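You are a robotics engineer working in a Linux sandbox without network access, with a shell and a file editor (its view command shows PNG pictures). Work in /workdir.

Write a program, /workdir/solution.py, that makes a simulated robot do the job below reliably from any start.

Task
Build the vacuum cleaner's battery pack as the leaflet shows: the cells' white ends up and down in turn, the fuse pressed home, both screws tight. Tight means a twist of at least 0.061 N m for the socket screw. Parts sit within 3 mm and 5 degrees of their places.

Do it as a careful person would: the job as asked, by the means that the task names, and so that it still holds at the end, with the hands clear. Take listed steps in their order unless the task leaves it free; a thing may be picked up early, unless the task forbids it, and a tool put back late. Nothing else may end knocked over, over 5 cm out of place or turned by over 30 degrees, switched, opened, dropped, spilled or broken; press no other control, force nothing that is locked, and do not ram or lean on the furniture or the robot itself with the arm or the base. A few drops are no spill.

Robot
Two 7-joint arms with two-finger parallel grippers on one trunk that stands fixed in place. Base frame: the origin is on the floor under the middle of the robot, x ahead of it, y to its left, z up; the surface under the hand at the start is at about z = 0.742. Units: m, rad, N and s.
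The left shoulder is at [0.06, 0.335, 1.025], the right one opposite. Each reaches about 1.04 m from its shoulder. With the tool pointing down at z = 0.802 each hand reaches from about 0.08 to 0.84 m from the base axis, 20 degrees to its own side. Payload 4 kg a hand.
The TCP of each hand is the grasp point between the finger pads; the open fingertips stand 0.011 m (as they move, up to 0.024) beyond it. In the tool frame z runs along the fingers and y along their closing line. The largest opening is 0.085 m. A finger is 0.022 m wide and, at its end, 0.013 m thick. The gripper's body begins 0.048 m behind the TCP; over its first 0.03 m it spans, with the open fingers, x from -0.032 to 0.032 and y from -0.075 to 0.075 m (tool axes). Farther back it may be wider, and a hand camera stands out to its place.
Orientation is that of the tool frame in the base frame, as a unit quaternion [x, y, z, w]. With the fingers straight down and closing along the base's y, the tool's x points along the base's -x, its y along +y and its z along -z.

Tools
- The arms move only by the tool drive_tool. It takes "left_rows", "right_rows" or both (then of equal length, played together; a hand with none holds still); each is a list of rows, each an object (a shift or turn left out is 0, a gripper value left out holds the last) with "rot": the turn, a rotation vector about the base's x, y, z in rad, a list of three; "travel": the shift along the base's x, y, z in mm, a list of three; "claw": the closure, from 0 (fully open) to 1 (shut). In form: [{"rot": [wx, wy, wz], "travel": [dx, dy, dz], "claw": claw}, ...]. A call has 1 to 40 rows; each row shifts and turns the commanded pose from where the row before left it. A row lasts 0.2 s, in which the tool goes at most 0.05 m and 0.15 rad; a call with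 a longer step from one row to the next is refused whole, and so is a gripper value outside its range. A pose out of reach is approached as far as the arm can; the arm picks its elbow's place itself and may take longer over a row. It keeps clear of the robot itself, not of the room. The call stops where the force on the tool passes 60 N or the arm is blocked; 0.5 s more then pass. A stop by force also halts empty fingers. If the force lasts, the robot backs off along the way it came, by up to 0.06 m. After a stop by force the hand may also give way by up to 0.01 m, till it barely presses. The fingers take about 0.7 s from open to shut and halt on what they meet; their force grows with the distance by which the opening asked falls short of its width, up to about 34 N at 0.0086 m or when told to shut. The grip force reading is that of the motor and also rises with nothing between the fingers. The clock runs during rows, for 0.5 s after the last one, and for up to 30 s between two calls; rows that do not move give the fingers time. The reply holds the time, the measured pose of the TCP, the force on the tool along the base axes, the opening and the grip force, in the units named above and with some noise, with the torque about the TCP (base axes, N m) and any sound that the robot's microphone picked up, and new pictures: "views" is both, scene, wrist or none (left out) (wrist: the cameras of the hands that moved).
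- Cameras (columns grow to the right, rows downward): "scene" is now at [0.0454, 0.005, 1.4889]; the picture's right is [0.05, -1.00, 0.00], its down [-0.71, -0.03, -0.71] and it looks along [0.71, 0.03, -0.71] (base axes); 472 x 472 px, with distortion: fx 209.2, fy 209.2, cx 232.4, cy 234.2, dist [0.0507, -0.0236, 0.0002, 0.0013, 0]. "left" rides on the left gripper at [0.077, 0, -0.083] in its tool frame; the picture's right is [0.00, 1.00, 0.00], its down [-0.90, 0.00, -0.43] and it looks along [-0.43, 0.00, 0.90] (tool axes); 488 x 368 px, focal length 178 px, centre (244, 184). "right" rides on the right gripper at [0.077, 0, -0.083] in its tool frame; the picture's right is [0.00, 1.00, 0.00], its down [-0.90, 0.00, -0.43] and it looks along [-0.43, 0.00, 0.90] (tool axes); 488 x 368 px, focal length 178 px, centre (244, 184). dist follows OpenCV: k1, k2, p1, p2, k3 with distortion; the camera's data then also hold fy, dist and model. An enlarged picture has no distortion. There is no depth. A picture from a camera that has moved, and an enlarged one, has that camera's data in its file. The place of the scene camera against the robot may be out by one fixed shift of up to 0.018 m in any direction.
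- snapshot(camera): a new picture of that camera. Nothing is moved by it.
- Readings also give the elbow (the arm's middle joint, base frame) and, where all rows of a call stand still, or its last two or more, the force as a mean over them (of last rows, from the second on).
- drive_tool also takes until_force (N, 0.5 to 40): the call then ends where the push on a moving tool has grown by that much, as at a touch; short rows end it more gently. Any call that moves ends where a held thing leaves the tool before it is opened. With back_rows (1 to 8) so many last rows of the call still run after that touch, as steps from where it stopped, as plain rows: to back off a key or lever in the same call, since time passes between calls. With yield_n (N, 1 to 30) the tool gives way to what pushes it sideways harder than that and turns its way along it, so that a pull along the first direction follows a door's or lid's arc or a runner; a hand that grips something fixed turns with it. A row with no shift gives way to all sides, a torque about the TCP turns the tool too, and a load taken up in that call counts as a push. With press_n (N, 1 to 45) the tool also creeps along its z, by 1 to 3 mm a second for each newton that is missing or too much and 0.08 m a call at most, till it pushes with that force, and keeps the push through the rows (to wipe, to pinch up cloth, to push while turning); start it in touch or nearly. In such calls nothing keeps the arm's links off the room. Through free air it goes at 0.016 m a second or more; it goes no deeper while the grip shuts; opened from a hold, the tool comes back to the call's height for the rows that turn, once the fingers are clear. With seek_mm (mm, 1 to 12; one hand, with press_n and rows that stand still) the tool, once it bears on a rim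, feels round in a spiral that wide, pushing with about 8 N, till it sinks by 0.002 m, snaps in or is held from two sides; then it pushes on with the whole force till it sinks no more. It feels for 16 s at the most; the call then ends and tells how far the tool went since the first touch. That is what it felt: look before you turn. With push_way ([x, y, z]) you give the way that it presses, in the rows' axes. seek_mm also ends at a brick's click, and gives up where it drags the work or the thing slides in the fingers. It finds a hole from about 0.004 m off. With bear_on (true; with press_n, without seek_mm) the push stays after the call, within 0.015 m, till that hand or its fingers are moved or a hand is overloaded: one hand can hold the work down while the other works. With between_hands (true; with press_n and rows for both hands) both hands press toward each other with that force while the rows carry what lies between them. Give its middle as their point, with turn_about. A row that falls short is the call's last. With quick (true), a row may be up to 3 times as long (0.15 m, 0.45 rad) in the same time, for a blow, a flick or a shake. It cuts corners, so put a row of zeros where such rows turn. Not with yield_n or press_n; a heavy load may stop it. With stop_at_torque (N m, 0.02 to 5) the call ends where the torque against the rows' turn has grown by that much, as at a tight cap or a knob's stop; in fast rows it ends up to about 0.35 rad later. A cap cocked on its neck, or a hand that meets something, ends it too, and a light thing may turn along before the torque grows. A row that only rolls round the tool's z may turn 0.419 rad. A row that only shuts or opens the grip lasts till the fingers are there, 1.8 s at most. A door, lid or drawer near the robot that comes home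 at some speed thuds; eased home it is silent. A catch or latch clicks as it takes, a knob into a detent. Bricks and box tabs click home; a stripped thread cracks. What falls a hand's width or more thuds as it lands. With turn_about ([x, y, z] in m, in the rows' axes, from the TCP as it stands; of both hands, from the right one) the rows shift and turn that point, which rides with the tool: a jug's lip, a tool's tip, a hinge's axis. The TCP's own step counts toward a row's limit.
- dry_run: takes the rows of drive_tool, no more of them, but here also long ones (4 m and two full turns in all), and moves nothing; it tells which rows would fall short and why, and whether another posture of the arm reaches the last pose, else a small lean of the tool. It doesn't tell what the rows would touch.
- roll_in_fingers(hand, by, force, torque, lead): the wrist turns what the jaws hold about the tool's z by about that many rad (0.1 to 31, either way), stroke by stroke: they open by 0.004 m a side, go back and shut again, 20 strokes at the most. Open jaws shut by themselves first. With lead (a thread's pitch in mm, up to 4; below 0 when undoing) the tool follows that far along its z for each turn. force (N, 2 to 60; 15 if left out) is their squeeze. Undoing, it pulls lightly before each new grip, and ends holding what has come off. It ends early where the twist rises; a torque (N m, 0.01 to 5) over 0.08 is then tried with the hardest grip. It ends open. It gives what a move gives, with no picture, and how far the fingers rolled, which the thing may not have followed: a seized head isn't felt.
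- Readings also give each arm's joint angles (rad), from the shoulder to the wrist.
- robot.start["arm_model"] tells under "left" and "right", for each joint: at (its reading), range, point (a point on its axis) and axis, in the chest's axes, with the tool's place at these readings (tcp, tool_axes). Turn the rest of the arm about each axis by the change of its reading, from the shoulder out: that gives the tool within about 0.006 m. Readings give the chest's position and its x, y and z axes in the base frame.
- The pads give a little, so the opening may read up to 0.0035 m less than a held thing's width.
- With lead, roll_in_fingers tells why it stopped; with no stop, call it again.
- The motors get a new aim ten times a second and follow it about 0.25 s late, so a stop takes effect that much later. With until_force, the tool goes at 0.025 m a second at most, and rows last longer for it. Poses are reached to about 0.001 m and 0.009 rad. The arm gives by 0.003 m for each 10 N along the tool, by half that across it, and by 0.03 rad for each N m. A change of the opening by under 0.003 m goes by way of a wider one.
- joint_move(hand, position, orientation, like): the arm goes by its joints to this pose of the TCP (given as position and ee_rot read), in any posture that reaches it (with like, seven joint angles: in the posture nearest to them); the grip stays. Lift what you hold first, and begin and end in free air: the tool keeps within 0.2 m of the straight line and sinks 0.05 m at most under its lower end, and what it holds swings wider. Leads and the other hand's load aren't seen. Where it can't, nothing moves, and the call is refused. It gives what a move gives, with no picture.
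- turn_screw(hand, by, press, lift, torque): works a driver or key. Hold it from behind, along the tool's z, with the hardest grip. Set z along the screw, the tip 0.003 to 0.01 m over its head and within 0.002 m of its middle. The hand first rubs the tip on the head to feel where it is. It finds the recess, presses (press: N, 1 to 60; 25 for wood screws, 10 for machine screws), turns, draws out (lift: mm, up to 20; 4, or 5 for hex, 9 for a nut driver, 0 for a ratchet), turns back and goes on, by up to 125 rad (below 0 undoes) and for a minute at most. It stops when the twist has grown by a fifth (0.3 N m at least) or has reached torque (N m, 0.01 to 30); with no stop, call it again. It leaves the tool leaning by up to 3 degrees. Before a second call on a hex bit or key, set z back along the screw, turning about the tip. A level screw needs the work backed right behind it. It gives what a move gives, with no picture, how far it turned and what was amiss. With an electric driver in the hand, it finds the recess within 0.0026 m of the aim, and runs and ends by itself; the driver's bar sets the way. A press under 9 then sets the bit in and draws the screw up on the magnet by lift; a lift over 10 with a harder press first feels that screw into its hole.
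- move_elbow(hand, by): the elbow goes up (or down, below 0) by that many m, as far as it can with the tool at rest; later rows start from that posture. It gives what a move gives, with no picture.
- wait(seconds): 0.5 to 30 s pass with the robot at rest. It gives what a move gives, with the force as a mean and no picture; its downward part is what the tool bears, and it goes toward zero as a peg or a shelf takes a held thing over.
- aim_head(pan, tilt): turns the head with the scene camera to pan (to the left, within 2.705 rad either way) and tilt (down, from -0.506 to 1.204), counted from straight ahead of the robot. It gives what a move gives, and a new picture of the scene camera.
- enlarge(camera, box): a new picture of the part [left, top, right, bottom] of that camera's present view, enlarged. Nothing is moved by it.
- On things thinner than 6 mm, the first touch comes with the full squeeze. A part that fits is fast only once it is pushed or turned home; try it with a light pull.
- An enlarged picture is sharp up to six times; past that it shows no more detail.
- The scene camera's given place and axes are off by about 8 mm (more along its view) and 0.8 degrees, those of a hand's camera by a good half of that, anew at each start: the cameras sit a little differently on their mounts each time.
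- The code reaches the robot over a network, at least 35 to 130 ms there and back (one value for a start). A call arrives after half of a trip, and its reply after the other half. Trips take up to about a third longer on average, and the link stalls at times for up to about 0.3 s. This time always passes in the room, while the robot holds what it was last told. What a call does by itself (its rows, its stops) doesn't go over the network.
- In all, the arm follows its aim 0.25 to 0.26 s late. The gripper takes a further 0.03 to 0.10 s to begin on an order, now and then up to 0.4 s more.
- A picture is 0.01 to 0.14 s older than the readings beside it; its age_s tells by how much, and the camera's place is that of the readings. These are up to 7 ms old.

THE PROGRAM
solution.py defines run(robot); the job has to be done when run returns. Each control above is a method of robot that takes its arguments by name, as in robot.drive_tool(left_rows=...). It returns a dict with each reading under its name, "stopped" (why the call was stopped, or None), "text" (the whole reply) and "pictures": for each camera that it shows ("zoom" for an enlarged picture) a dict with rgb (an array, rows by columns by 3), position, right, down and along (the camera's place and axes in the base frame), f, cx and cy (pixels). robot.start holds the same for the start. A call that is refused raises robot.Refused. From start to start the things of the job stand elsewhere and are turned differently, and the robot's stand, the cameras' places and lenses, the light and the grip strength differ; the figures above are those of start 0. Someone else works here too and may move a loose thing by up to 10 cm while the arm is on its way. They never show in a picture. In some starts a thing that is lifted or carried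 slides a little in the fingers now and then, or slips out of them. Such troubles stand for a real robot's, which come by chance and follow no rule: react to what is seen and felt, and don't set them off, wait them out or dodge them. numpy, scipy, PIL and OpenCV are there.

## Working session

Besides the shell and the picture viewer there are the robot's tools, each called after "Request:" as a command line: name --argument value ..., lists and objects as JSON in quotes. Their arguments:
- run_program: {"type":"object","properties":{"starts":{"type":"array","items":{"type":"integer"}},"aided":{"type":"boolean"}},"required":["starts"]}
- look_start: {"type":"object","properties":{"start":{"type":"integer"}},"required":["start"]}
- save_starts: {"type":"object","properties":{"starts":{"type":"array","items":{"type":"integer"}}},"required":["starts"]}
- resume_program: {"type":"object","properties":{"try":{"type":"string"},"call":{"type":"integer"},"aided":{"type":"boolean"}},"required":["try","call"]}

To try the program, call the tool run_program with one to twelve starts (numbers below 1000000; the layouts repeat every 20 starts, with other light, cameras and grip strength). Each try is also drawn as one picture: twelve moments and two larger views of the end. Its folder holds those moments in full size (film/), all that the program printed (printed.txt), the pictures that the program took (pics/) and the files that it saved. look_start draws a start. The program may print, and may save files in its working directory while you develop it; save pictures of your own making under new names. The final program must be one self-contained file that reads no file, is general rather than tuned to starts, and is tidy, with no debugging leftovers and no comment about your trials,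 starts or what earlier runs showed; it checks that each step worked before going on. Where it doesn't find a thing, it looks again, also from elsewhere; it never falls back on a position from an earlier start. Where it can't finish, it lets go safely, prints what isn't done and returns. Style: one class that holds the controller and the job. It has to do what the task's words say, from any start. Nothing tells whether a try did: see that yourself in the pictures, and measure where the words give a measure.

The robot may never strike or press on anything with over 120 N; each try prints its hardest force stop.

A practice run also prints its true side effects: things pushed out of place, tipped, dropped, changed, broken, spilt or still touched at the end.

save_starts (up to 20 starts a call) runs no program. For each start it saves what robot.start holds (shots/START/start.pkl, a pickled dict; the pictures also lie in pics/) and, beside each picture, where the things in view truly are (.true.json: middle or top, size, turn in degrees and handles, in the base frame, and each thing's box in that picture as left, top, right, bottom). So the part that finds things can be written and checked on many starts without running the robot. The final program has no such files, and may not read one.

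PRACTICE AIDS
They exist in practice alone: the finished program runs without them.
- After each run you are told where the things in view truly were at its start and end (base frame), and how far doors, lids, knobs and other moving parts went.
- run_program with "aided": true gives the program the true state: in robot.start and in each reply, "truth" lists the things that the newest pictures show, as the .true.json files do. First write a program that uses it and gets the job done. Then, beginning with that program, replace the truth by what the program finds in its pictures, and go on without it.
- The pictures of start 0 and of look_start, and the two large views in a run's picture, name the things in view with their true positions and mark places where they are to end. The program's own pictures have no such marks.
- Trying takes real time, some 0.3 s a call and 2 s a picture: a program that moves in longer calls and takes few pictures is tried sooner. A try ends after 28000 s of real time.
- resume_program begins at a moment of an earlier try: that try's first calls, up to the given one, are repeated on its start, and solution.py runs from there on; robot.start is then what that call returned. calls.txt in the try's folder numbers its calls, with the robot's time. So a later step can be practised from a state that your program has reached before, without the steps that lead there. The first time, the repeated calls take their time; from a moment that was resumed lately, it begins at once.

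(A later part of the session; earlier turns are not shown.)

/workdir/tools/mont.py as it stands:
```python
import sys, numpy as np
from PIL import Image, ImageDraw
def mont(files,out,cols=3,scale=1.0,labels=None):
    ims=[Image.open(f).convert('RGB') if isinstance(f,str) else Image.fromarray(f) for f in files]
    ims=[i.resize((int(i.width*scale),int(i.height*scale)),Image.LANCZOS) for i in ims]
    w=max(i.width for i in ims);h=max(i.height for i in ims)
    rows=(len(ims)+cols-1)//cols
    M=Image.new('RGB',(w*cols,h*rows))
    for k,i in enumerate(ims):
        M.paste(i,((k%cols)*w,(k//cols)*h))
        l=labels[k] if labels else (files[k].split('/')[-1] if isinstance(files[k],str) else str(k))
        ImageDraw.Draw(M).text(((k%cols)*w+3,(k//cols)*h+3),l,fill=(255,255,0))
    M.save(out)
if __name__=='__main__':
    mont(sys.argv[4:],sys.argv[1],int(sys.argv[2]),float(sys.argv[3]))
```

View /workdir/tmp/a.png

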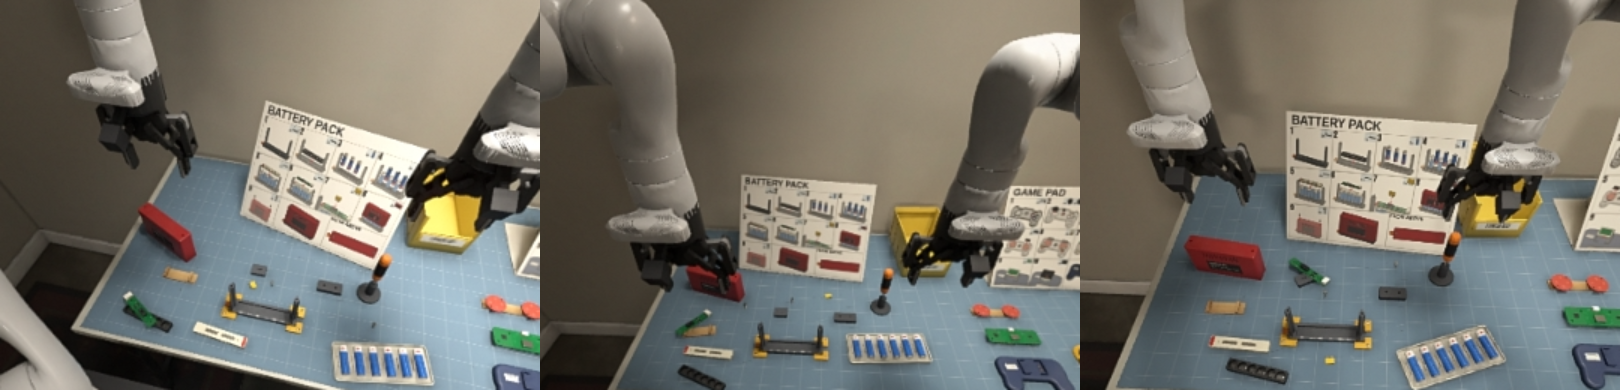

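```bash
cd /workdir && ls -la . src tools exp tmp | head -120 && cat src/a_head.py
```

```text
.:
total 68
drwxr-xr-x 11 agent agent  4096 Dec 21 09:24 .
drwxr-xr-x 22 root  root   4096 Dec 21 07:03 ..
drwxr-xr-x  2 agent agent  4096 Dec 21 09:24 data
drwxr-xr-x  2 agent agent  4096 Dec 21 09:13 exp
drwxr-xr-x  2 agent agent  4096 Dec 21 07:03 pics
drwxr-xr-x 58 agent agent  4096 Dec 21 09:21 runs
drwxr-xr-x 22 agent agent  4096 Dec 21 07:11 shots
-rw-r--r--  1 agent agent 13340 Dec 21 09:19 solution.py
drwxr-xr-x  2 agent agent  4096 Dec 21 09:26 src
drwxr-xr-x  3 agent agent  4096 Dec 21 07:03 start0
drwxr-xr-x  2 agent agent  4096 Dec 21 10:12 tmp
drwxr-xr-x  2 agent agent  4096 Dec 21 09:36 tools

exp:
total 40
drwxr-xr-x  2 agent agent 4096 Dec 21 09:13 .
drwxr-xr-x 11 agent agent 4096 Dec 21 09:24 ..
-rw-r--r--  1 agent agent 2132 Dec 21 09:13 collect.py
-rw-r--r--  1 agent agent 2378 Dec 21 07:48 e1.py
-rw-r--r--  1 agent agent 3434 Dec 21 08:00 e2.py
-rw-r--r--  1 agent agent 3285 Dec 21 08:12 e3.py
-rw-r--r--  1 agent agent 2003 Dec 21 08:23 e4.py
-rw-r--r--  1 agent agent 3416 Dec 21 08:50 e5.py
-rw-r--r--  1 agent agent 4838 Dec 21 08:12 lib.py

src:
total 44
drwxr-xr-x  2 agent agent  4096 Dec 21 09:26 .
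drwxr-xr-x 11 agent agent  4096 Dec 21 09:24 ..
-rw-r--r--  1 agent agent  6211 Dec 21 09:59 a_head.py
-rw-r--r--  1 agent agent  3505 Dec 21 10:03 b_parts.py
-rw-r--r--  1 agent agent  6179 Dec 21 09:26 c_motion.py
-rw-r--r--  1 agent agent 13729 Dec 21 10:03 d_vision.py

tmp:
total 9504
drwxr-xr-x  2 agent agent    4096 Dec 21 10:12 .
drwxr-xr-x 11 agent agent    4096 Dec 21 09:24 ..
-rw-r--r--  1 agent agent  685029 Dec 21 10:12 a.png
-rw-r--r--  1 agent agent 3284883 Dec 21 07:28 b.png
-rw-r--r--  1 agent agent   29624 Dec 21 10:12 built.py
-rw-r--r--  1 agent agent    2282 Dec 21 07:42 c1.py
-rw-r--r--  1 agent agent     528 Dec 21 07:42 c2.py
-rw-r--r--  1 agent agent    1922 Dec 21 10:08 d1.txt
-rw-r--r--  1 agent agent     819 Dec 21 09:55 d2.txt
-rw-r--r--  1 agent agent     260 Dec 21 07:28 he8.pkl
-rw-r--r--  1 agent agent 3773011 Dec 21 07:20 lay.png
-rw-r--r--  1 agent agent 1766104 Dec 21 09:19 log.pkl
-rw-r--r--  1 agent agent     645 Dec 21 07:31 m1.py
-rw-r--r--  1 agent agent    2206 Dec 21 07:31 m2.py
-rw-r--r--  1 agent agent     666 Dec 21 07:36 m3.py
-rw-r--r--  1 agent agent    6733 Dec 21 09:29 mounts.pkl
-rw-r--r--  1 agent agent   10566 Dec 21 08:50 out.txt
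-rw-r--r--  1 agent agent     289 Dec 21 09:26 t1.py
-rw-r--r--  1 agent agent     400 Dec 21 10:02 t10.py
-rw-r--r--  1 agent agent    1234 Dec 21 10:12 t11.py
-rw-r--r--  1 agent agent     443 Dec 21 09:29 t2.py
-rw-r--r--  1 agent agent     343 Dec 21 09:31 t3.py
-rw-r--r--  1 agent agent     679 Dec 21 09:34 t4.py
-rw-r--r--  1 agent agent     804 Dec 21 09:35 t5.py
-rw-r--r--  1 agent agent     479 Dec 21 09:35 t6.py
-rw-r--r--  1 agent agent     959 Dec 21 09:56 t7.py
-rw-r--r--  1 agent agent     384 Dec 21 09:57 t8.py
-rw-r--r--  1 agent agent    1468 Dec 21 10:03 t9.py
-rw-r--r--  1 agent agent   71408 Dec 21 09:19 truth.pkl

tools:
total 48
drwxr-xr-x  2 agent agent 4096 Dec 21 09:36 .
drwxr-xr-x 11 agent agent 4096 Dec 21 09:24 ..
-rw-r--r--  1 agent agent 1954 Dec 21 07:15 base.py
-rw-r--r--  1 agent agent 4141 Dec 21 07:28 cal0.py
-rw-r--r--  1 agent agent 3426 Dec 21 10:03 dev.py
-rw-r--r--  1 agent agent 4354 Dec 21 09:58 dims.py
-rw-r--r--  1 agent agent 2387 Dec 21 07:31 meas.py
-rw-r--r--  1 agent agent 1685 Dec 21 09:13 mock.py
-rw-r--r--  1 agent agent  795 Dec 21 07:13 mont.py
-rw-r--r--  1 agent agent  499 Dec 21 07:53 show.py
"""Builds the vacuum cleaner's battery pack with two arms.

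Lengths are in mm and heights count from the work mat. Poses are 4 x 4 matrices.
A part's own frame has x along its length and z up, with the origin under its middle.
"""
import itertools
import math
from types import SimpleNamespace

import cv2
import numpy as np
from numpy.linalg import inv, norm
from scipy.optimize import least_squares
from scipy.spatial.transform import Rotation

PI = math.pi
HANDS = ('left', 'right')
OTHER = {'left': 'right', 'right': 'left'}
SIDE = {'left': 1, 'right': -1}
Setback = RuntimeError


def shift(x=0.0, y=0.0, z=0.0):
    pose = np.eye(4)
    pose[:3, 3] = x, y, z
    return pose


def turn(x=0.0, y=0.0, z=0.0):
    pose = np.eye(4)
    pose[:3, :3] = Rotation.from_rotvec([x, y, z]).as_matrix()
    return pose


def carry(pose, points):
    """The points, given in the frame of the pose, in the frame that the pose is given in."""
    return np.asarray(points, float) @ pose[:3, :3].T + pose[:3, 3]


def step_between(start, goal):
    """The shift and the rotation vector that lead from one pose to another."""
    return goal[:3, 3] - start[:3, 3], Rotation.from_matrix(goal[:3, :3] @ start[:3, :3].T).as_rotvec()


def turned_in_place(pose, rotation):
    return shift(*pose[:3, 3]) @ turn(*rotation) @ shift(*-pose[:3, 3]) @ pose


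def wrap(angle):
    return (angle + PI) % (2 * PI) - PI


def unit(vectors):
    return vectors / (norm(vectors, axis=-1, keepdims=True) + 1e-12)


def swing(source, target):
    """The shortest rotation vector that turns one direction into another."""
    axis = np.cross(source, target)
    return unit(axis) * math.atan2(norm(axis), np.dot(source, target))


def kind(name):
    return name.rstrip(' 123456')


def tip_length(opening):
    """How far the fingertips stand beyond the TCP."""
    return 24 - (opening / 2 - 5) ** 2 / 108


def solid(paint, size, low, high, at=(0, 0), top=None, top_at=None, radius=0.0, facets=3):
    """An upright convex body: a box of a size (length, width) or a round one of a diameter.

    Its top may have another size and middle. It keeps its face planes, and points along its edges
    with their directions and the normals of the two faces that meet there.
    """
    rings = []
    for measure, middle, height in ((size, at, low), (top or size, top_at or at, high)):
        round_body = np.isscalar(measure)
        half = np.broadcast_to(measure, 2) / 2
        corner = half[0] if round_body else radius
        count = 2 * facets if round_body else facets if radius else 1
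        angles = (np.arange(4 * count) + 0.5) * PI / 2 / count
        ways = np.stack([np.cos(angles), np.sin(angles)], 1)
        ring = middle + np.sign(ways) * (half - corner) + ways * corner / math.cos(PI / 4 / count)
        rings.append(np.column_stack([ring, np.full(len(ring), height)]))
    bottom, crown = rings
    walls = unit(np.cross(np.roll(bottom, -1, 0) - bottom, crown - bottom))
    up = np.tile([0.0, 0.0, 1.0], (len(walls), 1))
    starts = np.vstack([bottom, crown, bottom])
    runs = np.vstack([np.roll(bottom, -1, 0), np.roll(crown, -1, 0), crown]) - starts
    faces = np.stack([np.vstack([walls] * 3), np.vstack([-up, up, np.roll(walls, 1, 0)])], 1)
    lengths = norm(runs, axis=1)
    counts = np.round(lengths / (0.4 + 0.012 * max(np.max(size), high - low))).astype(int)
    counts[:2 * len(walls)] = np.maximum(counts[:2 * len(walls)], 1)
    edge = np.repeat(np.arange(len(runs)), counts)
    share = np.concatenate([(np.arange(n) + 0.5) / n for n in counts if n])
    return SimpleNamespace(
        paint=paint, corners=np.vstack(rings), normals=np.vstack([walls, [[0, 0, -1], [0, 0, 1]]]),
        offsets=np.r_[(walls * bottom).sum(1), -low, high],
        points=starts[edge] + share[:, None] * runs[edge], directions=unit(runs)[edge], faces=faces[edge])


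def mark(paint, size, height, at=(0, 0), **shape):
    """A flat patch, or the mouth of a hole, that shows on a level face."""
    return solid(paint, size, height - 0.03, height + 0.03, at, **shape)


def placed(solids, pose):
    turned = pose[:3, :3].T
    return [SimpleNamespace(paint=body.paint, corners=carry(pose, body.corners), normals=body.normals @ turned,
                            offsets=body.offsets + body.normals @ turned @ pose[:3, 3], points=carry(pose, body.points),
                            directions=body.directions @ turned, faces=body.faces @ turned) for body in solids]


def gripper(opening):
    """The solids of a hand, in its tool frame."""
    tip, pad = tip_length(opening), opening / 2
    solids = [solid('dark', (128, 90), -260, -135, (26, 0), radius=25), solid('dark', (30, 26), -115, -81, (83, 0)),
              solid('dark', (92, 76), -200, -83, (-8, 0), radius=20), solid('dark', (64, 84), -100, -48)]
    for side in (-1, 1):
        solids += [solid('dark', (22, 13), tip - 37, tip, (0, side * (pad + 6.5))),
                   solid('dark', (39, 50), -48, tip - 37, (0, side * 50), top=(27, 25), top_at=(0, side * (pad + 12.5))),
                   solid('dark', (39, 50), -95, -48, (0, side * 50))]
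    return solids


def cast(solids, origins, directions):
    """For each ray, the index of the first solid that it meets (-1 if none) and how far along."""
    first, reach = np.full(len(directions), -1), np.full(len(directions), np.inf)
    for index, body in enumerate(solids):
        rate = directions @ body.normals.T + 1e-12
        along = (body.offsets - origins @ body.normals.T) / rate
        enter = np.where(rate < 0, along, -np.inf).max(1)
        hit = (enter < np.where(rate > 0, along, np.inf).min(1)) & (enter < reach) & (enter > 0)
        first[hit], reach[hit] = index, enter[hit]
    return first, reach


def sample(image, pixels):
    """The image at these pixels (an array with two leading axes); zero outside of it."""
    pixels = pixels.astype(np.float32)
    return cv2.remap(image, pixels[..., 0], pixels[..., 1], cv2.INTER_LINEAR)


DOWN = turn(y=PI)
CAMERA_MOUNT = shift(77, 0, -83.3) @ turn(y=-0.4444) @ turn(z=PI / 2)
FOCAL_LENGTH = 178.5
PICTURE_SIZE = np.array([488, 368])
CLEAR_OF_FINGERS = [101, 0, 387, 215]
FULL_OPENING = 85.2
WRIST_LENGTH = 310
GRID_PITCH = 50
```

```bash
cd /workdir && cat src/b_parts.py src/c_motion.py
```

```text
POCKETS = [-52.5, -31.5, -10.5, 10.5, 31.5, 52.5]
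POSTS = [-75, 75]
PEGS = [-46, 36]
FUSE_SLOT = -14
CORNERS = list(itertools.product((-1, 1), repeat=2))

SHAPES = {
    'base': [solid('dark', (170.4, 39.8), 0, 9.8, radius=4), solid('orange', (13, 18), 2, 9, (-91.5, 0))]
    + [body for x in POSTS for body in (
        solid('dark', 11.2, 9.8, 96.7, (x, 0)), solid('dark', (8, 3), 9.8, 82, (x * 1.053, 0)),
        solid('dark', (3, 34), 9.8, 82, (x, 0)), solid('dark', (3, 34), 82, 96, (x, 0), top=(3, 19)))]
    + [mark('light', (6, 1.8), 9.8, (x, -16.6)) for x in POCKETS]
    + [mark('light', (1.8, 6), 9.8, (x, -16.6)) for x in POCKETS[::2]],
    'jig': [solid('yellow', (36.5, 13.3), 0, 7, (80.25 * x, 27.35 * y)) for x, y in CORNERS]
    + [solid('yellow', (12.8, 24), 0, 7, (92.1 * x, 22 * y)) for x, y in CORNERS],
    'lower carrier': [solid('dark', (130, 24.9), 0, 13, radius=3)],
    'upper carrier': [solid('light', (130, 24.7), 0, 10.3, radius=3), mark('red', (7.2, 23.8), 10.3, (-60.2, 0))]
    + [solid('metal', 3, 10.3, 17, (x, 0)) for x in PEGS],
    'board': [solid('green', (111.4, 23.7), 0, 1.6), solid('light', (11.7, 19.8), 1.6, 9.6, (49.2, 0)),
              solid('dark', (23.6, 11.4), 1.6, 8.6, (FUSE_SLOT, 0))]
    + [mark('mat', 4.2, z, (x, 0)) for x in PEGS for z in (0, 1.6)],
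    'cell': [solid('blue', 17.7, 0, 50.3), solid('light', 17.7, 50.3, 65)],
    'fuse': [solid('yellow', (18.5, 4.8), 6, 17.7)] + [solid('metal', (5, 0.8), 0, 6, (x, 0)) for x in (-4.5, 4.5)],
    'hood': [solid('red', (170, 39.8), 0, 86.5, radius=4.8), solid('red', (170, 39.8), 86.5, 89, top=(167, 37), radius=4.8)]
    + [mark('dark', 5.2, 89, (x, 0)) for x in POSTS],
    'screw': [solid('metal', 8.4, 16, 21), solid('metal', 4.8, 0, 16), mark('light', 7.3, 21), mark('metal', 4.4, 21.05)],
    'driver': [solid('dark', 23, 84.5, 125, facets=1), solid('orange', 19.2, 66, 84.5, top=23, facets=1),
               solid('orange', 23, 125, 138, facets=1), solid('orange', 23, 138, 145, top=15, facets=1),
               solid('metal', 5.2, 10, 66), solid('metal', 4.2, 0, 10)],
    'stand': [solid('dark', 58, 0, 8), solid('dark', 20, 8, 46)],
}

# The ways in which each thing may rest on the mat.
RESTING = {
    'base': [shift()], 'lower carrier': [shift()], 'upper carrier': [shift()], 'hood': [shift()],
    'board': [shift(), shift(z=13), shift(z=9.2) @ turn(x=PI)],
    'cell': [shift(-32.5, 0, 13) @ turn(y=PI / 2)],
    'fuse': [shift(0, 9, 2.5) @ turn(x=PI / 2)],
    'screw': [shift()],
    'driver': [shift(z=8)],
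}

# Each colour: paint, log red/green, log blue/green, log brightness against the mat, spread of hue and of brightness.
COLOURS = [
    ('mat', -0.19, 0.15, -0.1, 0.035, 0.5), ('mat', -0.13, 0.10, 0.25, 0.03, 0.25),
    ('dark', 0.0, 0.03, -0.9, 0.05, 0.5), ('light', 0.0, -0.03, 0.55, 0.05, 0.3),
    ('light', -0.05, 0.03, 0.85, 0.08, 0.15),
    ('green', -0.69, -0.41, -0.2, 0.15, 0.5), ('green', -0.3, -0.2, 0.2, 0.07, 0.4),
    ('blue', -0.6, 0.55, -0.2, 0.15, 0.5), ('tan', 0.17, -0.28, 0.2, 0.06, 0.4),
    ('yellow', 0.18, -1.05, 0.25, 0.17, 0.4), ('yellow', 0.1, -0.6, 0.6, 0.1, 0.3),
    ('red', 0.93, 0.01, -0.7, 0.16, 0.5), ('red', 0.4, 0.0, 0.0, 0.1, 0.5), ('orange', 0.52, -0.73, 0.0, 0.14, 0.5)]
PAINTS = sorted({colour[0] for colour in COLOURS})
MAP_PITCH = 2
MAP_SIZE = (210, 450)
SYMMETRY = {'lower carrier': 2, 'hood': 2, 'fuse': 2, 'driver': 8, 'cell': 24, 'screw': 24}
LEVEL = [10, 10, 0.3, 0.003, 0.003, 0.3]
TILTED = [10, 10, 8, 0.2, 0.2, 0.3]


class BatteryPackJob:
    """Controls the robot through the whole job."""

    def __init__(self, robot):
        self.robot = robot
        self.readings = dict(robot.start)
        self.origin = np.array([0.0, 0.0, 742.0])
        self.mounts = {hand: CAMERA_MOUNT for hand in HANDS}
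        self.reading_errors = {hand: [] for hand in HANDS}
        self.hues = {hand: np.zeros((160, 160)) for hand in HANDS}
        self.places = {}
        self.held = {}

    # ---- moving the arms ----

    def send(self, control, **arguments):
        reply = getattr(self.robot, control)(**arguments)
        self.readings.update(reply)
        stop = reply['stopped'] or ''
        if any(words in stop for words in ('left the tool', 'passed its limit', 'was blocked')):
            raise Setback(stop)
        return reply

    def pose(self, hand):
        error = np.median(self.reading_errors[hand] or [np.zeros(3)], axis=0)
        pose = shift(*np.array(self.readings[hand + '_position']) * 1000 - error - self.origin)
        pose[:3, :3] = Rotation.from_quat(self.readings[hand + '_ee_rot']).as_matrix()
        return pose

    def opening(self, hand):
        return self.readings[hand + '_width'] * 1000

    def shoulder(self, hand):
        return np.array([60, 335 * SIDE[hand], 1025]) - self.origin

    def bearing(self, hand, point):
        """The direction in which a point lies from a shoulder."""
        x, y = np.asarray(point)[:2] - self.shoulder(hand)[:2]
        return math.atan2(y, x)

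    def stretch(self, hand, pose):
        return norm(carry(pose, [0, 0, -WRIST_LENGTH]) - self.shoulder(hand))

    @staticmethod
    def lean_and_yaw(pose):
        lean = swing([0, 0, -1], pose[:3, 2])
        upright = turn(*-lean) @ pose
        return lean, math.atan2(-upright[1, 0], -upright[0, 0])

    def twist(self, hand, pose):
        """How far the wrist is rolled from the middle of its range at this pose."""
        return wrap(self.lean_and_yaw(pose)[1] - self.bearing(hand, pose[:3, 3]) - PI)

    def hand_at(self, hand, point, twist=0.0):
        return shift(*point) @ turn(z=self.bearing(hand, point) + PI + twist) @ DOWN

    def within_reach(self, hand, pose):
        """The pose, leaned about the TCP as far as the arm needs to get there."""
        bearing = self.bearing(hand, pose[:3, 3])
        outward = np.array([math.sin(bearing), -math.cos(bearing), 0]) * 0.02
        for _ in range(30):
            stretch = self.stretch(hand, pose)
            if 265 < stretch < 722:
                break
            pose = turned_in_place(pose, outward if stretch > 500 else -outward)
        return pose

    def drive(self, paths, step=45, opening=None, **options):
        """Leads the hands through their lists of poses; gives the reason for a stop."""
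        rows = {hand: [] for hand in paths}
        for hand, path in paths.items():
            for start, goal in zip([self.pose(hand)] + path, path):
                travel, rotation = step_between(start, goal)
                count = math.ceil(max(norm(travel) / step, norm(rotation) / 0.145, 1e-6))
                rows[hand] += [{'travel': (travel / count).tolist(), 'rot': (rotation / count).tolist()}] * count
            if opening is not None:
                rows[hand][0] = dict(rows[hand][0], claw=max(0.0, 1 - opening / FULL_OPENING))
        length = max(map(len, rows.values()))
        for first in range(0, length, 40):
            part = {hand + '_rows': (rows[hand] + [{}] * length)[first:min(first + 40, length)] for hand in rows}
            stop = self.send('drive_tool', **part, **options)['stopped']
            if stop:
                return stop
        return None

    def move(self, hand, *path, **options):
        return self.drive({hand: list(path)}, **options)

    def settle(self, hand, goal, tolerance=0.4):
        """Takes out what the friction in the joints has left of the way to the goal."""
        for _ in range(4):
            pose = self.pose(hand)
            travel, rotation = step_between(pose, goal)
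            if norm(travel) < tolerance and norm(rotation) < tolerance / 50:
                return
            self.move(hand, shift(*travel * 0.8) @ turned_in_place(pose, rotation * 0.8))
        if norm(step_between(self.pose(hand), goal)[0]) > 4:
            raise Setback(f'the {hand} hand does not get to its place')

    def set_opening(self, hand, opening):
        self.send('drive_tool', **{hand + '_rows': [{'claw': max(0.0, 1 - opening / FULL_OPENING)}]})

    def route(self, hand, goal, height):
        """Poses that lead up to a height, across and to the goal, with the wrist within its range."""
        start = self.pose(hand)
        (lean, yaw), goal_lean = self.lean_and_yaw(start), self.lean_and_yaw(goal)[0]
        roll = -SIDE[hand] * self.readings[hand + '_joint angles'][6]
        twist = roll + wrap(self.twist(hand, start) - roll)
        sweep = self.twist(hand, goal) - twist + self.bearing(hand, goal[:3, 3]) - self.bearing(hand, start[:3, 3])
        ends = [np.r_[pose[:2, 3], max(pose[2, 3], height)] for pose in (start, goal)]
        path = []
        for share in np.linspace(0, 1, 2 + int(max(abs(sweep) / 0.58, norm(ends[1] - ends[0]) / 180))):
            pose = shift(*ends[0] + share * (ends[1] - ends[0])) @ turn(*lean + share * (goal_lean - lean))
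            path.append(self.within_reach(hand, pose @ turn(z=yaw + share * sweep) @ DOWN))
        return path[int(start[2, 3] > height):] + [goal] * int(not np.allclose(path[-1], goal))

    def untangle(self, hand):
        """Brings an arm that stands in an unusual posture into the one that the routes count on."""
        usual = np.array([0.0, 0.3, 0.0, 1.5, 0.0, 1.3, 0.0])
        if np.abs(self.readings[hand + '_joint angles'] - usual)[:6].max() > 1.7:
            pose = self.hand_at(hand, [400, 335 * SIDE[hand], 380])
            self.move(hand, shift(*pose[:3, 3] - self.pose(hand)[:3, 3]) @ self.pose(hand))
            self.send('joint_move', hand=hand, position=((pose[:3, 3] + self.origin) / 1000).tolist(),
                      orientation=Rotation.from_matrix(pose[:3, :3]).as_quat().tolist(), like=usual.tolist())
```

```bash
cd /workdir && cat src/d_vision.py tools/dev.py
```

```text
    # ---- seeing ----

    def develop(self, hand, picture):
        """A view: the picture with its camera, and for each paint how likely each pixel shows it."""
        frame = shift(*picture['position'] * 1000 - self.origin)
        axes = np.column_stack([picture[axis] for axis in ('right', 'down', 'along')])
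        frame[:3, :3] = Rotation.from_matrix(axes).as_matrix()
        image = picture['rgb'].astype(np.float32) + 6
        red, green, blue = cv2.split(np.log(cv2.GaussianBlur(image, (0, 0), 0.9)))
        hue = np.stack([red - green, blue - green], -1)
        bluish = hue[(green > 4) & (hue[..., 1] > hue[..., 0] + 0.04)]
        self.hues[hand] += np.histogram2d(*bluish.T, 160, [[-0.4, 0.4]] * 2)[0]
        commonest = cv2.GaussianBlur(self.hues[hand], (0, 0), 2).argmax()
        hue -= (np.array(divmod(commonest, 160)) + 0.5) / 200 - 0.4
        green -= np.median(np.r_[green[norm(hue, axis=-1) < 0.04], np.full(3000, 4.7)])
        paints = {paint: 0 for paint in PAINTS}
        for paint, *tint, light, spread, light_spread in COLOURS:
            off = ((hue + COLOURS[0][1:3] - tint) ** 2).sum(-1) / spread ** 2 + ((green - light) / light_spread) ** 2
            paints[paint] += ((1 + off / 8) ** -5.5 / spread ** 2 / light_spread).astype(np.float32)
        paints['light'] += 1e4 * (image.min(-1) > 240)
        total = sum(paints.values()) + 1e-3
        paints = {paint: share / total for paint, share in paints.items()}
        usual = cv2.medianBlur(picture['rgb'][..., 1].copy(), 21) + 6.0
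        paints['metal'] = np.clip(np.abs(np.log(image[..., 1] / usual)) * 4 - 0.6, 1 - paints['mat'], 1).astype(np.float32)
        return SimpleNamespace(hand=hand, tool=frame @ inv(CAMERA_MOUNT), opening=self.opening(hand), image=image,
                               focus=picture['f'], centre=np.array([picture['cx'], picture['cy']]) - 0.5, paints=paints)

    def camera(self, view):
        return view.tool @ self.mounts[view.hand]

    def project(self, view, points):
        seen = carry(inv(self.camera(view)), points)
        return view.centre + view.focus * seen[..., :2] / np.maximum(seen[..., 2:], 1)

    def rays(self, view, pixels):
        ways = np.column_stack([(pixels - view.centre) / view.focus, np.ones(len(pixels))])
        return unit(ways @ self.camera(view)[:3, :3].T)

    def calibrate(self, views):
        """Finds how the cameras sit on the hands, so that all views agree on the grid that is printed on the mat."""
        lines = []
        for view in views:
            red = view.image[..., 0]
            ridge = cv2.GaussianBlur(red, (0, 0), 0.7) / cv2.GaussianBlur(red, (0, 0), 2) - 1
            plain = cv2.erode(cv2.blur(view.paints['mat'], (7, 7)), np.ones((7, 7))) > 0.6
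            rows, columns = np.nonzero(plain & (ridge > 0.02))
            lines.append((np.column_stack([columns, rows]), np.sqrt(np.minimum(ridge[rows, columns], 0.08) - 0.02)))

        def on_mat(guess):
            for hand, change in zip(HANDS, guess[3:].reshape(2, 6)):
                self.mounts[hand] = CAMERA_MOUNT @ shift(*change[:3]) @ turn(*change[3:] / 300)
            spots = []
            for view, (pixels, _) in zip(views, lines):
                eye, rays = self.camera(view)[:3, 3], self.rays(view, pixels)
                spots.append(eye - rays * eye[2] / rays[:, 2:] - self.places['base'][:3, 3])
            return carry(turn(z=guess[2] / 300), np.vstack(spots))[:, :2] - guess[:2]

        def misses(guess):
            return (on_mat(guess) + GRID_PITCH / 2) % GRID_PITCH - GRID_PITCH / 2

        guess = np.zeros(15)
        strength = np.concatenate([weights for _, weights in lines])
        guess[:2] = np.angle(strength @ np.exp(2j * PI * on_mat(guess) / GRID_PITCH)) * GRID_PITCH / 2 / PI
        for width in np.geomspace(9, 1, 16):
            off = misses(guess)
            slopes = np.stack([(wrap((misses(guess + step) - off) * 2 * PI / GRID_PITCH)).ravel()
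                               for step in np.eye(15) * 0.01], 1) * GRID_PITCH / 2 / PI / 0.01
            weights = (strength[:, None] ** 2 * np.exp(-0.5 * (off / width) ** 2)).ravel()
            guess -= 1.5 * np.linalg.solve(slopes.T * weights @ slopes + np.eye(15) * 0.01, slopes.T * weights @ off.ravel())
        return np.mean(np.abs(misses(guess)).min(1) < 1.5), guess

    def outline(self, view, solids, others):
        """The points where the solids should stand out in a view, with the way out and the paints on both sides."""
        eye = self.camera(view)[:3, 3]
        points, directions, faces = (np.concatenate([getattr(body, field) for body in solids])
                                     for field in ('points', 'directions', 'faces'))
        owners = np.repeat(np.arange(len(solids)), [len(body.points) for body in solids])
        facing = np.einsum('nfk,nk->nf', faces, eye - points) > 0
        pixels = self.project(view, points)
        keep = (facing[:, 0] != facing[:, 1]) & ((pixels > 4) & (pixels < PICTURE_SIZE - 5)).all(1)
        points, owners = points[keep], owners[keep]
        outward = unit(np.cross(directions[keep], points - eye))
        outward *= np.sign((outward * faces[keep].sum(1)).sum(1, keepdims=True))
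        scene = solids + others + placed(gripper(view.opening)[3:], view.tool)
        inner, _ = cast(scene, eye, unit(points - 0.3 * outward - eye))
        outer, reach = cast(scene, eye, unit(points + 1.0 * outward - eye))
        paints = np.array([body.paint for body in scene] + ['mat'])
        keep = (inner == owners) & (reach > norm(points - eye, axis=1) - 4) & (paints[inner] != paints[outer])
        return points[keep], outward[keep], paints[inner][keep], paints[outer][keep]

    def edges(self, view, points, outward, inner, outer, span):
        """How far out from each outline point the edge really lies within a span, and how clearly it shows."""
        pixel = norm(points - self.camera(view)[:3, 3], axis=1, keepdims=True) / view.focus
        pace = np.maximum(span / 12, 0.7 * pixel)
        offsets = np.arange(-16, 17) * pace
        pixels = self.project(view, points[:, None] + offsets[..., None] * outward[:, None])
        colours = sample(view.image, pixels)
        change = norm(colours[:, 5:-3] - colours[:, 3:-5], axis=-1) / np.sqrt(colours[:, 4:-4].sum(-1) + 50)
        evidence = np.where((inner == 'metal') | (outer == 'metal'), 0.5, 0.15)[:, None]
        for paint in set(PAINTS) & {*inner, *outer}:
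            share = sample(view.paints[paint], pixels)
            sense = (inner == paint) * 1.0 - (outer == paint)
            evidence = evidence + np.maximum(sense[:, None] * (share[:, :-8] - share[:, 8:]), 0)
        strength = change / (change + 2) * evidence * (colours[:, 8:, 0] * colours[:, :-8, 0] > 0)
        peaks = (change[:, 1:-1] >= change[:, :-2]) & (change[:, 1:-1] > change[:, 2:])
        rated = strength[:, 1:-1] * peaks * np.exp(-0.5 * (offsets[:, 5:-5] / np.maximum(span, 3 * pixel)) ** 2 * 3)
        rows, best = np.arange(len(points)), rated.argmax(1)
        before, at, after = (change[rows, best + k] for k in range(3))
        fine = np.clip((before - after) / (2 * (before - 2 * at + after) - 1e-6), -0.5, 0.5)
        clarity = np.minimum(strength[rows, best + 1] * peaks[rows, best] / 0.4, 1)
        return offsets[rows, best + 5] + fine * pace[:, 0], clarity, pixel[:, 0]

    def fit(self, shape, pose, views, others, slack, pivot=None, span=8.0):
        """Moves a shape until its outline lies on the edges in the views; gives its pose and the share that fits.

        The slack tells how far it may plausibly shift along and turn about the axes of the pivot.
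        """
        if pivot is None:
            pivot = shift(*carry(pose, SHAPES[shape][0].corners.mean(0)))
        change, fitted, quality = np.zeros(6), pose, 0.0
        for width in np.r_[np.geomspace(span, 0.8, 6), 0.8]:
            found = []
            for view in views:
                points, outward, inner, outer = self.outline(view, placed(SHAPES[shape], fitted), others)
                if len(points):
                    levers = np.hstack([outward @ pivot[:3, :3], np.cross(points - pivot[:3, 3], outward) @ pivot[:3, :3]])
                    found.append(np.column_stack([levers, *self.edges(view, points, outward, inner, outer, width)]))
            if not found:
                return pose, 0.0
            found = np.vstack(found)
            levers, (offsets, clarity, pixel) = found[:, :6], found[:, 6:].T
            step = np.zeros(6)
            for _ in range(5):
                noise = 0.2 * width + 0.4 * pixel
                weights = clarity / (1 + ((offsets - levers @ step) / noise / 2) ** 2) ** 2 / noise ** 2 / 6
                prior = np.array(slack, float) ** -2
                step = np.linalg.solve(levers.T * weights @ levers + np.diag(prior), levers.T * weights @ offsets - prior * change)
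            change += step
            fitted = pivot @ shift(*change[:3]) @ turn(*change[3:]) @ inv(pivot) @ pose
            quality = (clarity * (np.abs(offsets - levers @ step) < 0.4 + 0.8 * pixel)).sum() / (len(offsets) + 5)
        return fitted, quality

    def surroundings(self, *but):
        """The solids of all things whose places are known."""
        return [body for name, pose in self.places.items() if name not in but
                for body in placed(SHAPES[kind(name)], pose)]

    def masks(self, views, solids):
        """For each view, an image that is 0 where the solids show and 1 elsewhere."""
        masks = [np.ones(view.image.shape[:2], np.float32) for view in views]
        for (view, mask), body in itertools.product(zip(views, masks), solids):
            corners = self.project(view, body.corners).clip(-5000, 5000)
            cv2.fillConvexPoly(mask, cv2.convexHull(corners.round().astype(np.int32)), 0)
        return masks

    def chart(self, views, masks, paint, height):
        """Two maps of the work area at a height: how much the views agree on a paint there, and how well they see it."""
        total = 0.0
        for view, mask in zip(views, masks):
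            frame = inv(self.camera(view)) @ shift(*self.map_corner, height)
            lens = np.array([[view.focus, 0, view.centre[0]], [0, view.focus, view.centre[1]], [0, 0, 1]])
            total += cv2.warpPerspective(np.dstack([view.paints[paint] * mask, mask]),
                                         lens @ frame[:3, [1, 0, 3]] * [MAP_PITCH, MAP_PITCH, 1], MAP_SIZE[::-1],
                                         flags=cv2.WARP_INVERSE_MAP | cv2.INTER_LINEAR)
        return total[..., 0] / (total[..., 1] + 0.15), total[..., 1] / (total[..., 1] + 0.15)

    def candidates(self, shape, views, masks):
        """The likeliest poses of a shape with their scores, by the paints that it would show from above."""
        found = []
        for rest in RESTING[shape]:
            solids = placed(SHAPES[shape], rest)
            half = int(max(norm(body.corners[:, :2], axis=1).max() for body in solids) / MAP_PITCH) + 6
            spots = np.mgrid[-half:half + 1, -half:half + 1, 100:101].reshape(3, -1).T * MAP_PITCH
            first, depth = (result.reshape(2 * half + 1, -1)
                            for result in cast(solids, spots, np.tile([0, 0, -1], (len(spots), 1))))
            paints = np.array([body.paint for body in solids] + ['mat'])[first]
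            paints[(first >= 0) & (solids[0].paint == 'metal')] = 'metal'
            shares = {paint: np.sqrt(np.mean(paints == paint)) for paint in set(paints.flat) - {'mat'}}
            charts = {paint: self.chart(views, masks, paint, np.mean(100 * MAP_PITCH - depth[paints == paint])) for paint in shares}
            agreed, seen = charts[max(shares, key=shares.get)]
            body = (first >= 0).astype(np.float32)
            ring = cv2.dilate(body, np.ones((9, 9))) - cv2.dilate(body, np.ones((3, 3)))

            def mean_under(chart, stamp, yaw):
                stamp = cv2.warpAffine(stamp.astype(np.float32), cv2.getRotationMatrix2D((half, half), yaw, 1), stamp.shape)
                return cv2.filter2D(chart, -1, stamp / stamp.sum(), borderType=cv2.BORDER_CONSTANT)

            yaws = np.arange(0, 360 / (SYMMETRY.get(shape, 1) if abs(rest[2, 2]) > 0.9 else 1), min(15, 220 / half))
            scores = np.array([sum(share * mean_under(charts[paint][0] ** 2, paints == paint, yaw) for paint, share in shares.items())
                               * mean_under(seen - agreed, ring, yaw) ** 2 / (mean_under(seen, body, yaw) + 0.2) for yaw in yaws])
            for _ in range(4):
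                turned, *spot = np.unravel_index(scores.argmax(), scores.shape)
                pose = shift(*self.map_corner + np.array(spot) * MAP_PITCH) @ turn(z=math.radians(yaws[turned])) @ rest
                found.append((scores.max() / sum(shares.values()), pose))
                rows, columns = (slice(max(index - half // 2, 0), index + half // 2 + 1) for index in spot)
                scores[np.cos(np.radians(yaws - yaws[turned])) > 0, rows, columns] = 0
        return sorted(found, key=lambda entry: -entry[0])

    def find(self, name, views):
        """Searches the views for a thing; gives its likeliest pose and how sure that is."""
        shape, others = kind(name), self.surroundings(name)
        candidates = self.candidates(shape, views, self.masks(views, others))
        results = []
        for score, pose in candidates[:5]:
            if score >= 0.5 * candidates[0][0]:
                fitted, quality = self.fit(shape, pose, views, others, TILTED if shape == 'board' else LEVEL)
                results.append((quality * score ** 0.3, quality, score, fitted))
        return sorted(results, key=lambda entry: -entry[0])
"""Offline harness: the job's vision on logged pictures."""
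import os; os.environ["OMP_NUM_THREADS"]=os.environ["OPENBLAS_NUM_THREADS"]="1"
import pickle,sys,glob,time,numpy as np,cv2
sys.path.insert(0,'/workdir/tools')
from mont import mont
np.set_printoptions(precision=2,suppress=True,linewidth=200)
src=''.join(open(f).read() for f in sorted(glob.glob('/workdir/src/*.py')))
open('/workdir/tmp/built.py','w').write(src)
exec(compile(src,'/workdir/tmp/built.py','exec'))
TRUTH=pickle.load(open('/workdir/tmp/truth.pkl','rb'))
NAMES={'lower carrier':'lower cell carrier','upper carrier':'upper cell carrier','board':'protection board','hood':'pack hood','base':'pack base','fuse':'pack fuse','screw':'socket screw','driver':'hex screwdriver','cell':'pack cell'}
def load(n,upto=None,tags=None):
    L=pickle.load(open(f'/workdir/data/{n}.pkl','rb'))
    j=BatteryPackJob(SimpleNamespace(start=L[0][2])); V={}
    V['start']=[j.develop(h,L[0][2]['pictures'][h]) for h in HANDS]
    for v,h in zip(V['start'],HANDS): v.rgb=L[0][2]['pictures'][h]['rgb']
    for t,h,r in L[1:upto]:
        if tags and t not in tags: continue
        j.readings=r; v=j.develop(h,r['pictures']['zoom']); v.rgb=r['pictures']['zoom']['rgb']; V.setdefault(t,[]).append(v)
    return j,V,L
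def true(n,name,k=0):
    t=TRUTH[n]['things'][NAMES[name]][k]; c=np.array(t['centre'])*1000-[0,0,742]; return c,np.radians(t['yaw']),t
def true_base(n):
    c=true(n,'base')[0]; return shift(c[0],c[1]-7,0)@turn(z=-PI/2)
PCOL=dict(mat=(90,120,160),dark=(0,0,0),light=(255,255,255),green=(0,170,0),blue=(0,0,255),tan=(200,150,100),yellow=(255,255,0),red=(255,0,0),orange=(255,128,0))
def painted(v):
    o=sum(v.paints[p][...,None]*np.array(c,np.float32) for p,c in PCOL.items())+(1-sum(v.paints[p] for p in PCOL))[...,None]*np.array([255,0,255])
    return o.clip(0,255).astype(np.uint8)
def mounted(n,upto=None,tags=None):
    j,V,L=load(n,upto,tags); j.mounts=dict(pickle.load(open('/workdir/tmp/mounts.pkl','rb'))[n]); j.places['base']=true_base(n); j.map_corner=true_base(n)[:2,3]+[-150,-470]; return j,V,L
def overlay(j,v,shape,pose,others=[],scale=2,crop=False,img=None):
    im=cv2.resize(v.rgb if img is None else img,None,fx=scale,fy=scale,interpolation=cv2.INTER_CUBIC)
    p,o,a,b=j.outline(v,placed(SHAPES[shape],pose),others)
    if len(p):
        off,cl,px=j.edges(v,p,o,a,b,.8); uv=(j.project(v,p)+.5)*scale-.5
        for q,f,c,x in zip(uv,off,cl,px): cv2.circle(im,tuple(np.round(q*16).astype(int)),14,(0,255,0) if c>.5 and abs(f)<.4+.8*x else (255,0,255),-1,cv2.LINE_AA,4)
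        if crop:
            c=(uv.min(0)+uv.max(0))/2; r=max(np.ptp(uv,axis=0)/[1.33,1])*.6+10; im=cv2.warpAffine(im,np.array([[184/r,0,244-c[0]*184/r],[0,184/r,184-c[1]*184/r]]),(488,368),flags=cv2.INTER_AREA)
    return im
def wire(j,v,solids,scale=1):
    im=cv2.resize(v.rgb,None,fx=scale,fy=scale)
    for b in solids:
        for q in (j.project(v,b.points)+.5)*scale-.5:
            if abs(q).max()<3000: cv2.circle(im,tuple(np.round(q*16).astype(int)),10,(0,255,0),-1,cv2.LINE_AA,4)
    return im
FLAT=[10,10,.05,.001,.001,.3]
def true_pose(n,name,k=0):
    c,yaw,t=true(n,name,k)
    if name=='base': return true_base(n)
    if name=='fuse': return shift(c[0],c[1],2.5)@turn(z=yaw)@turn(x=PI/2)@shift(z=-9)
    if name=='cell': return shift(*c)@turn(z=yaw+PI/2)@turn(y=PI/2)@shift(z=-32.5)
    return shift(c[0],c[1],8 if name=='driver' else 0)@turn(z=yaw)
```

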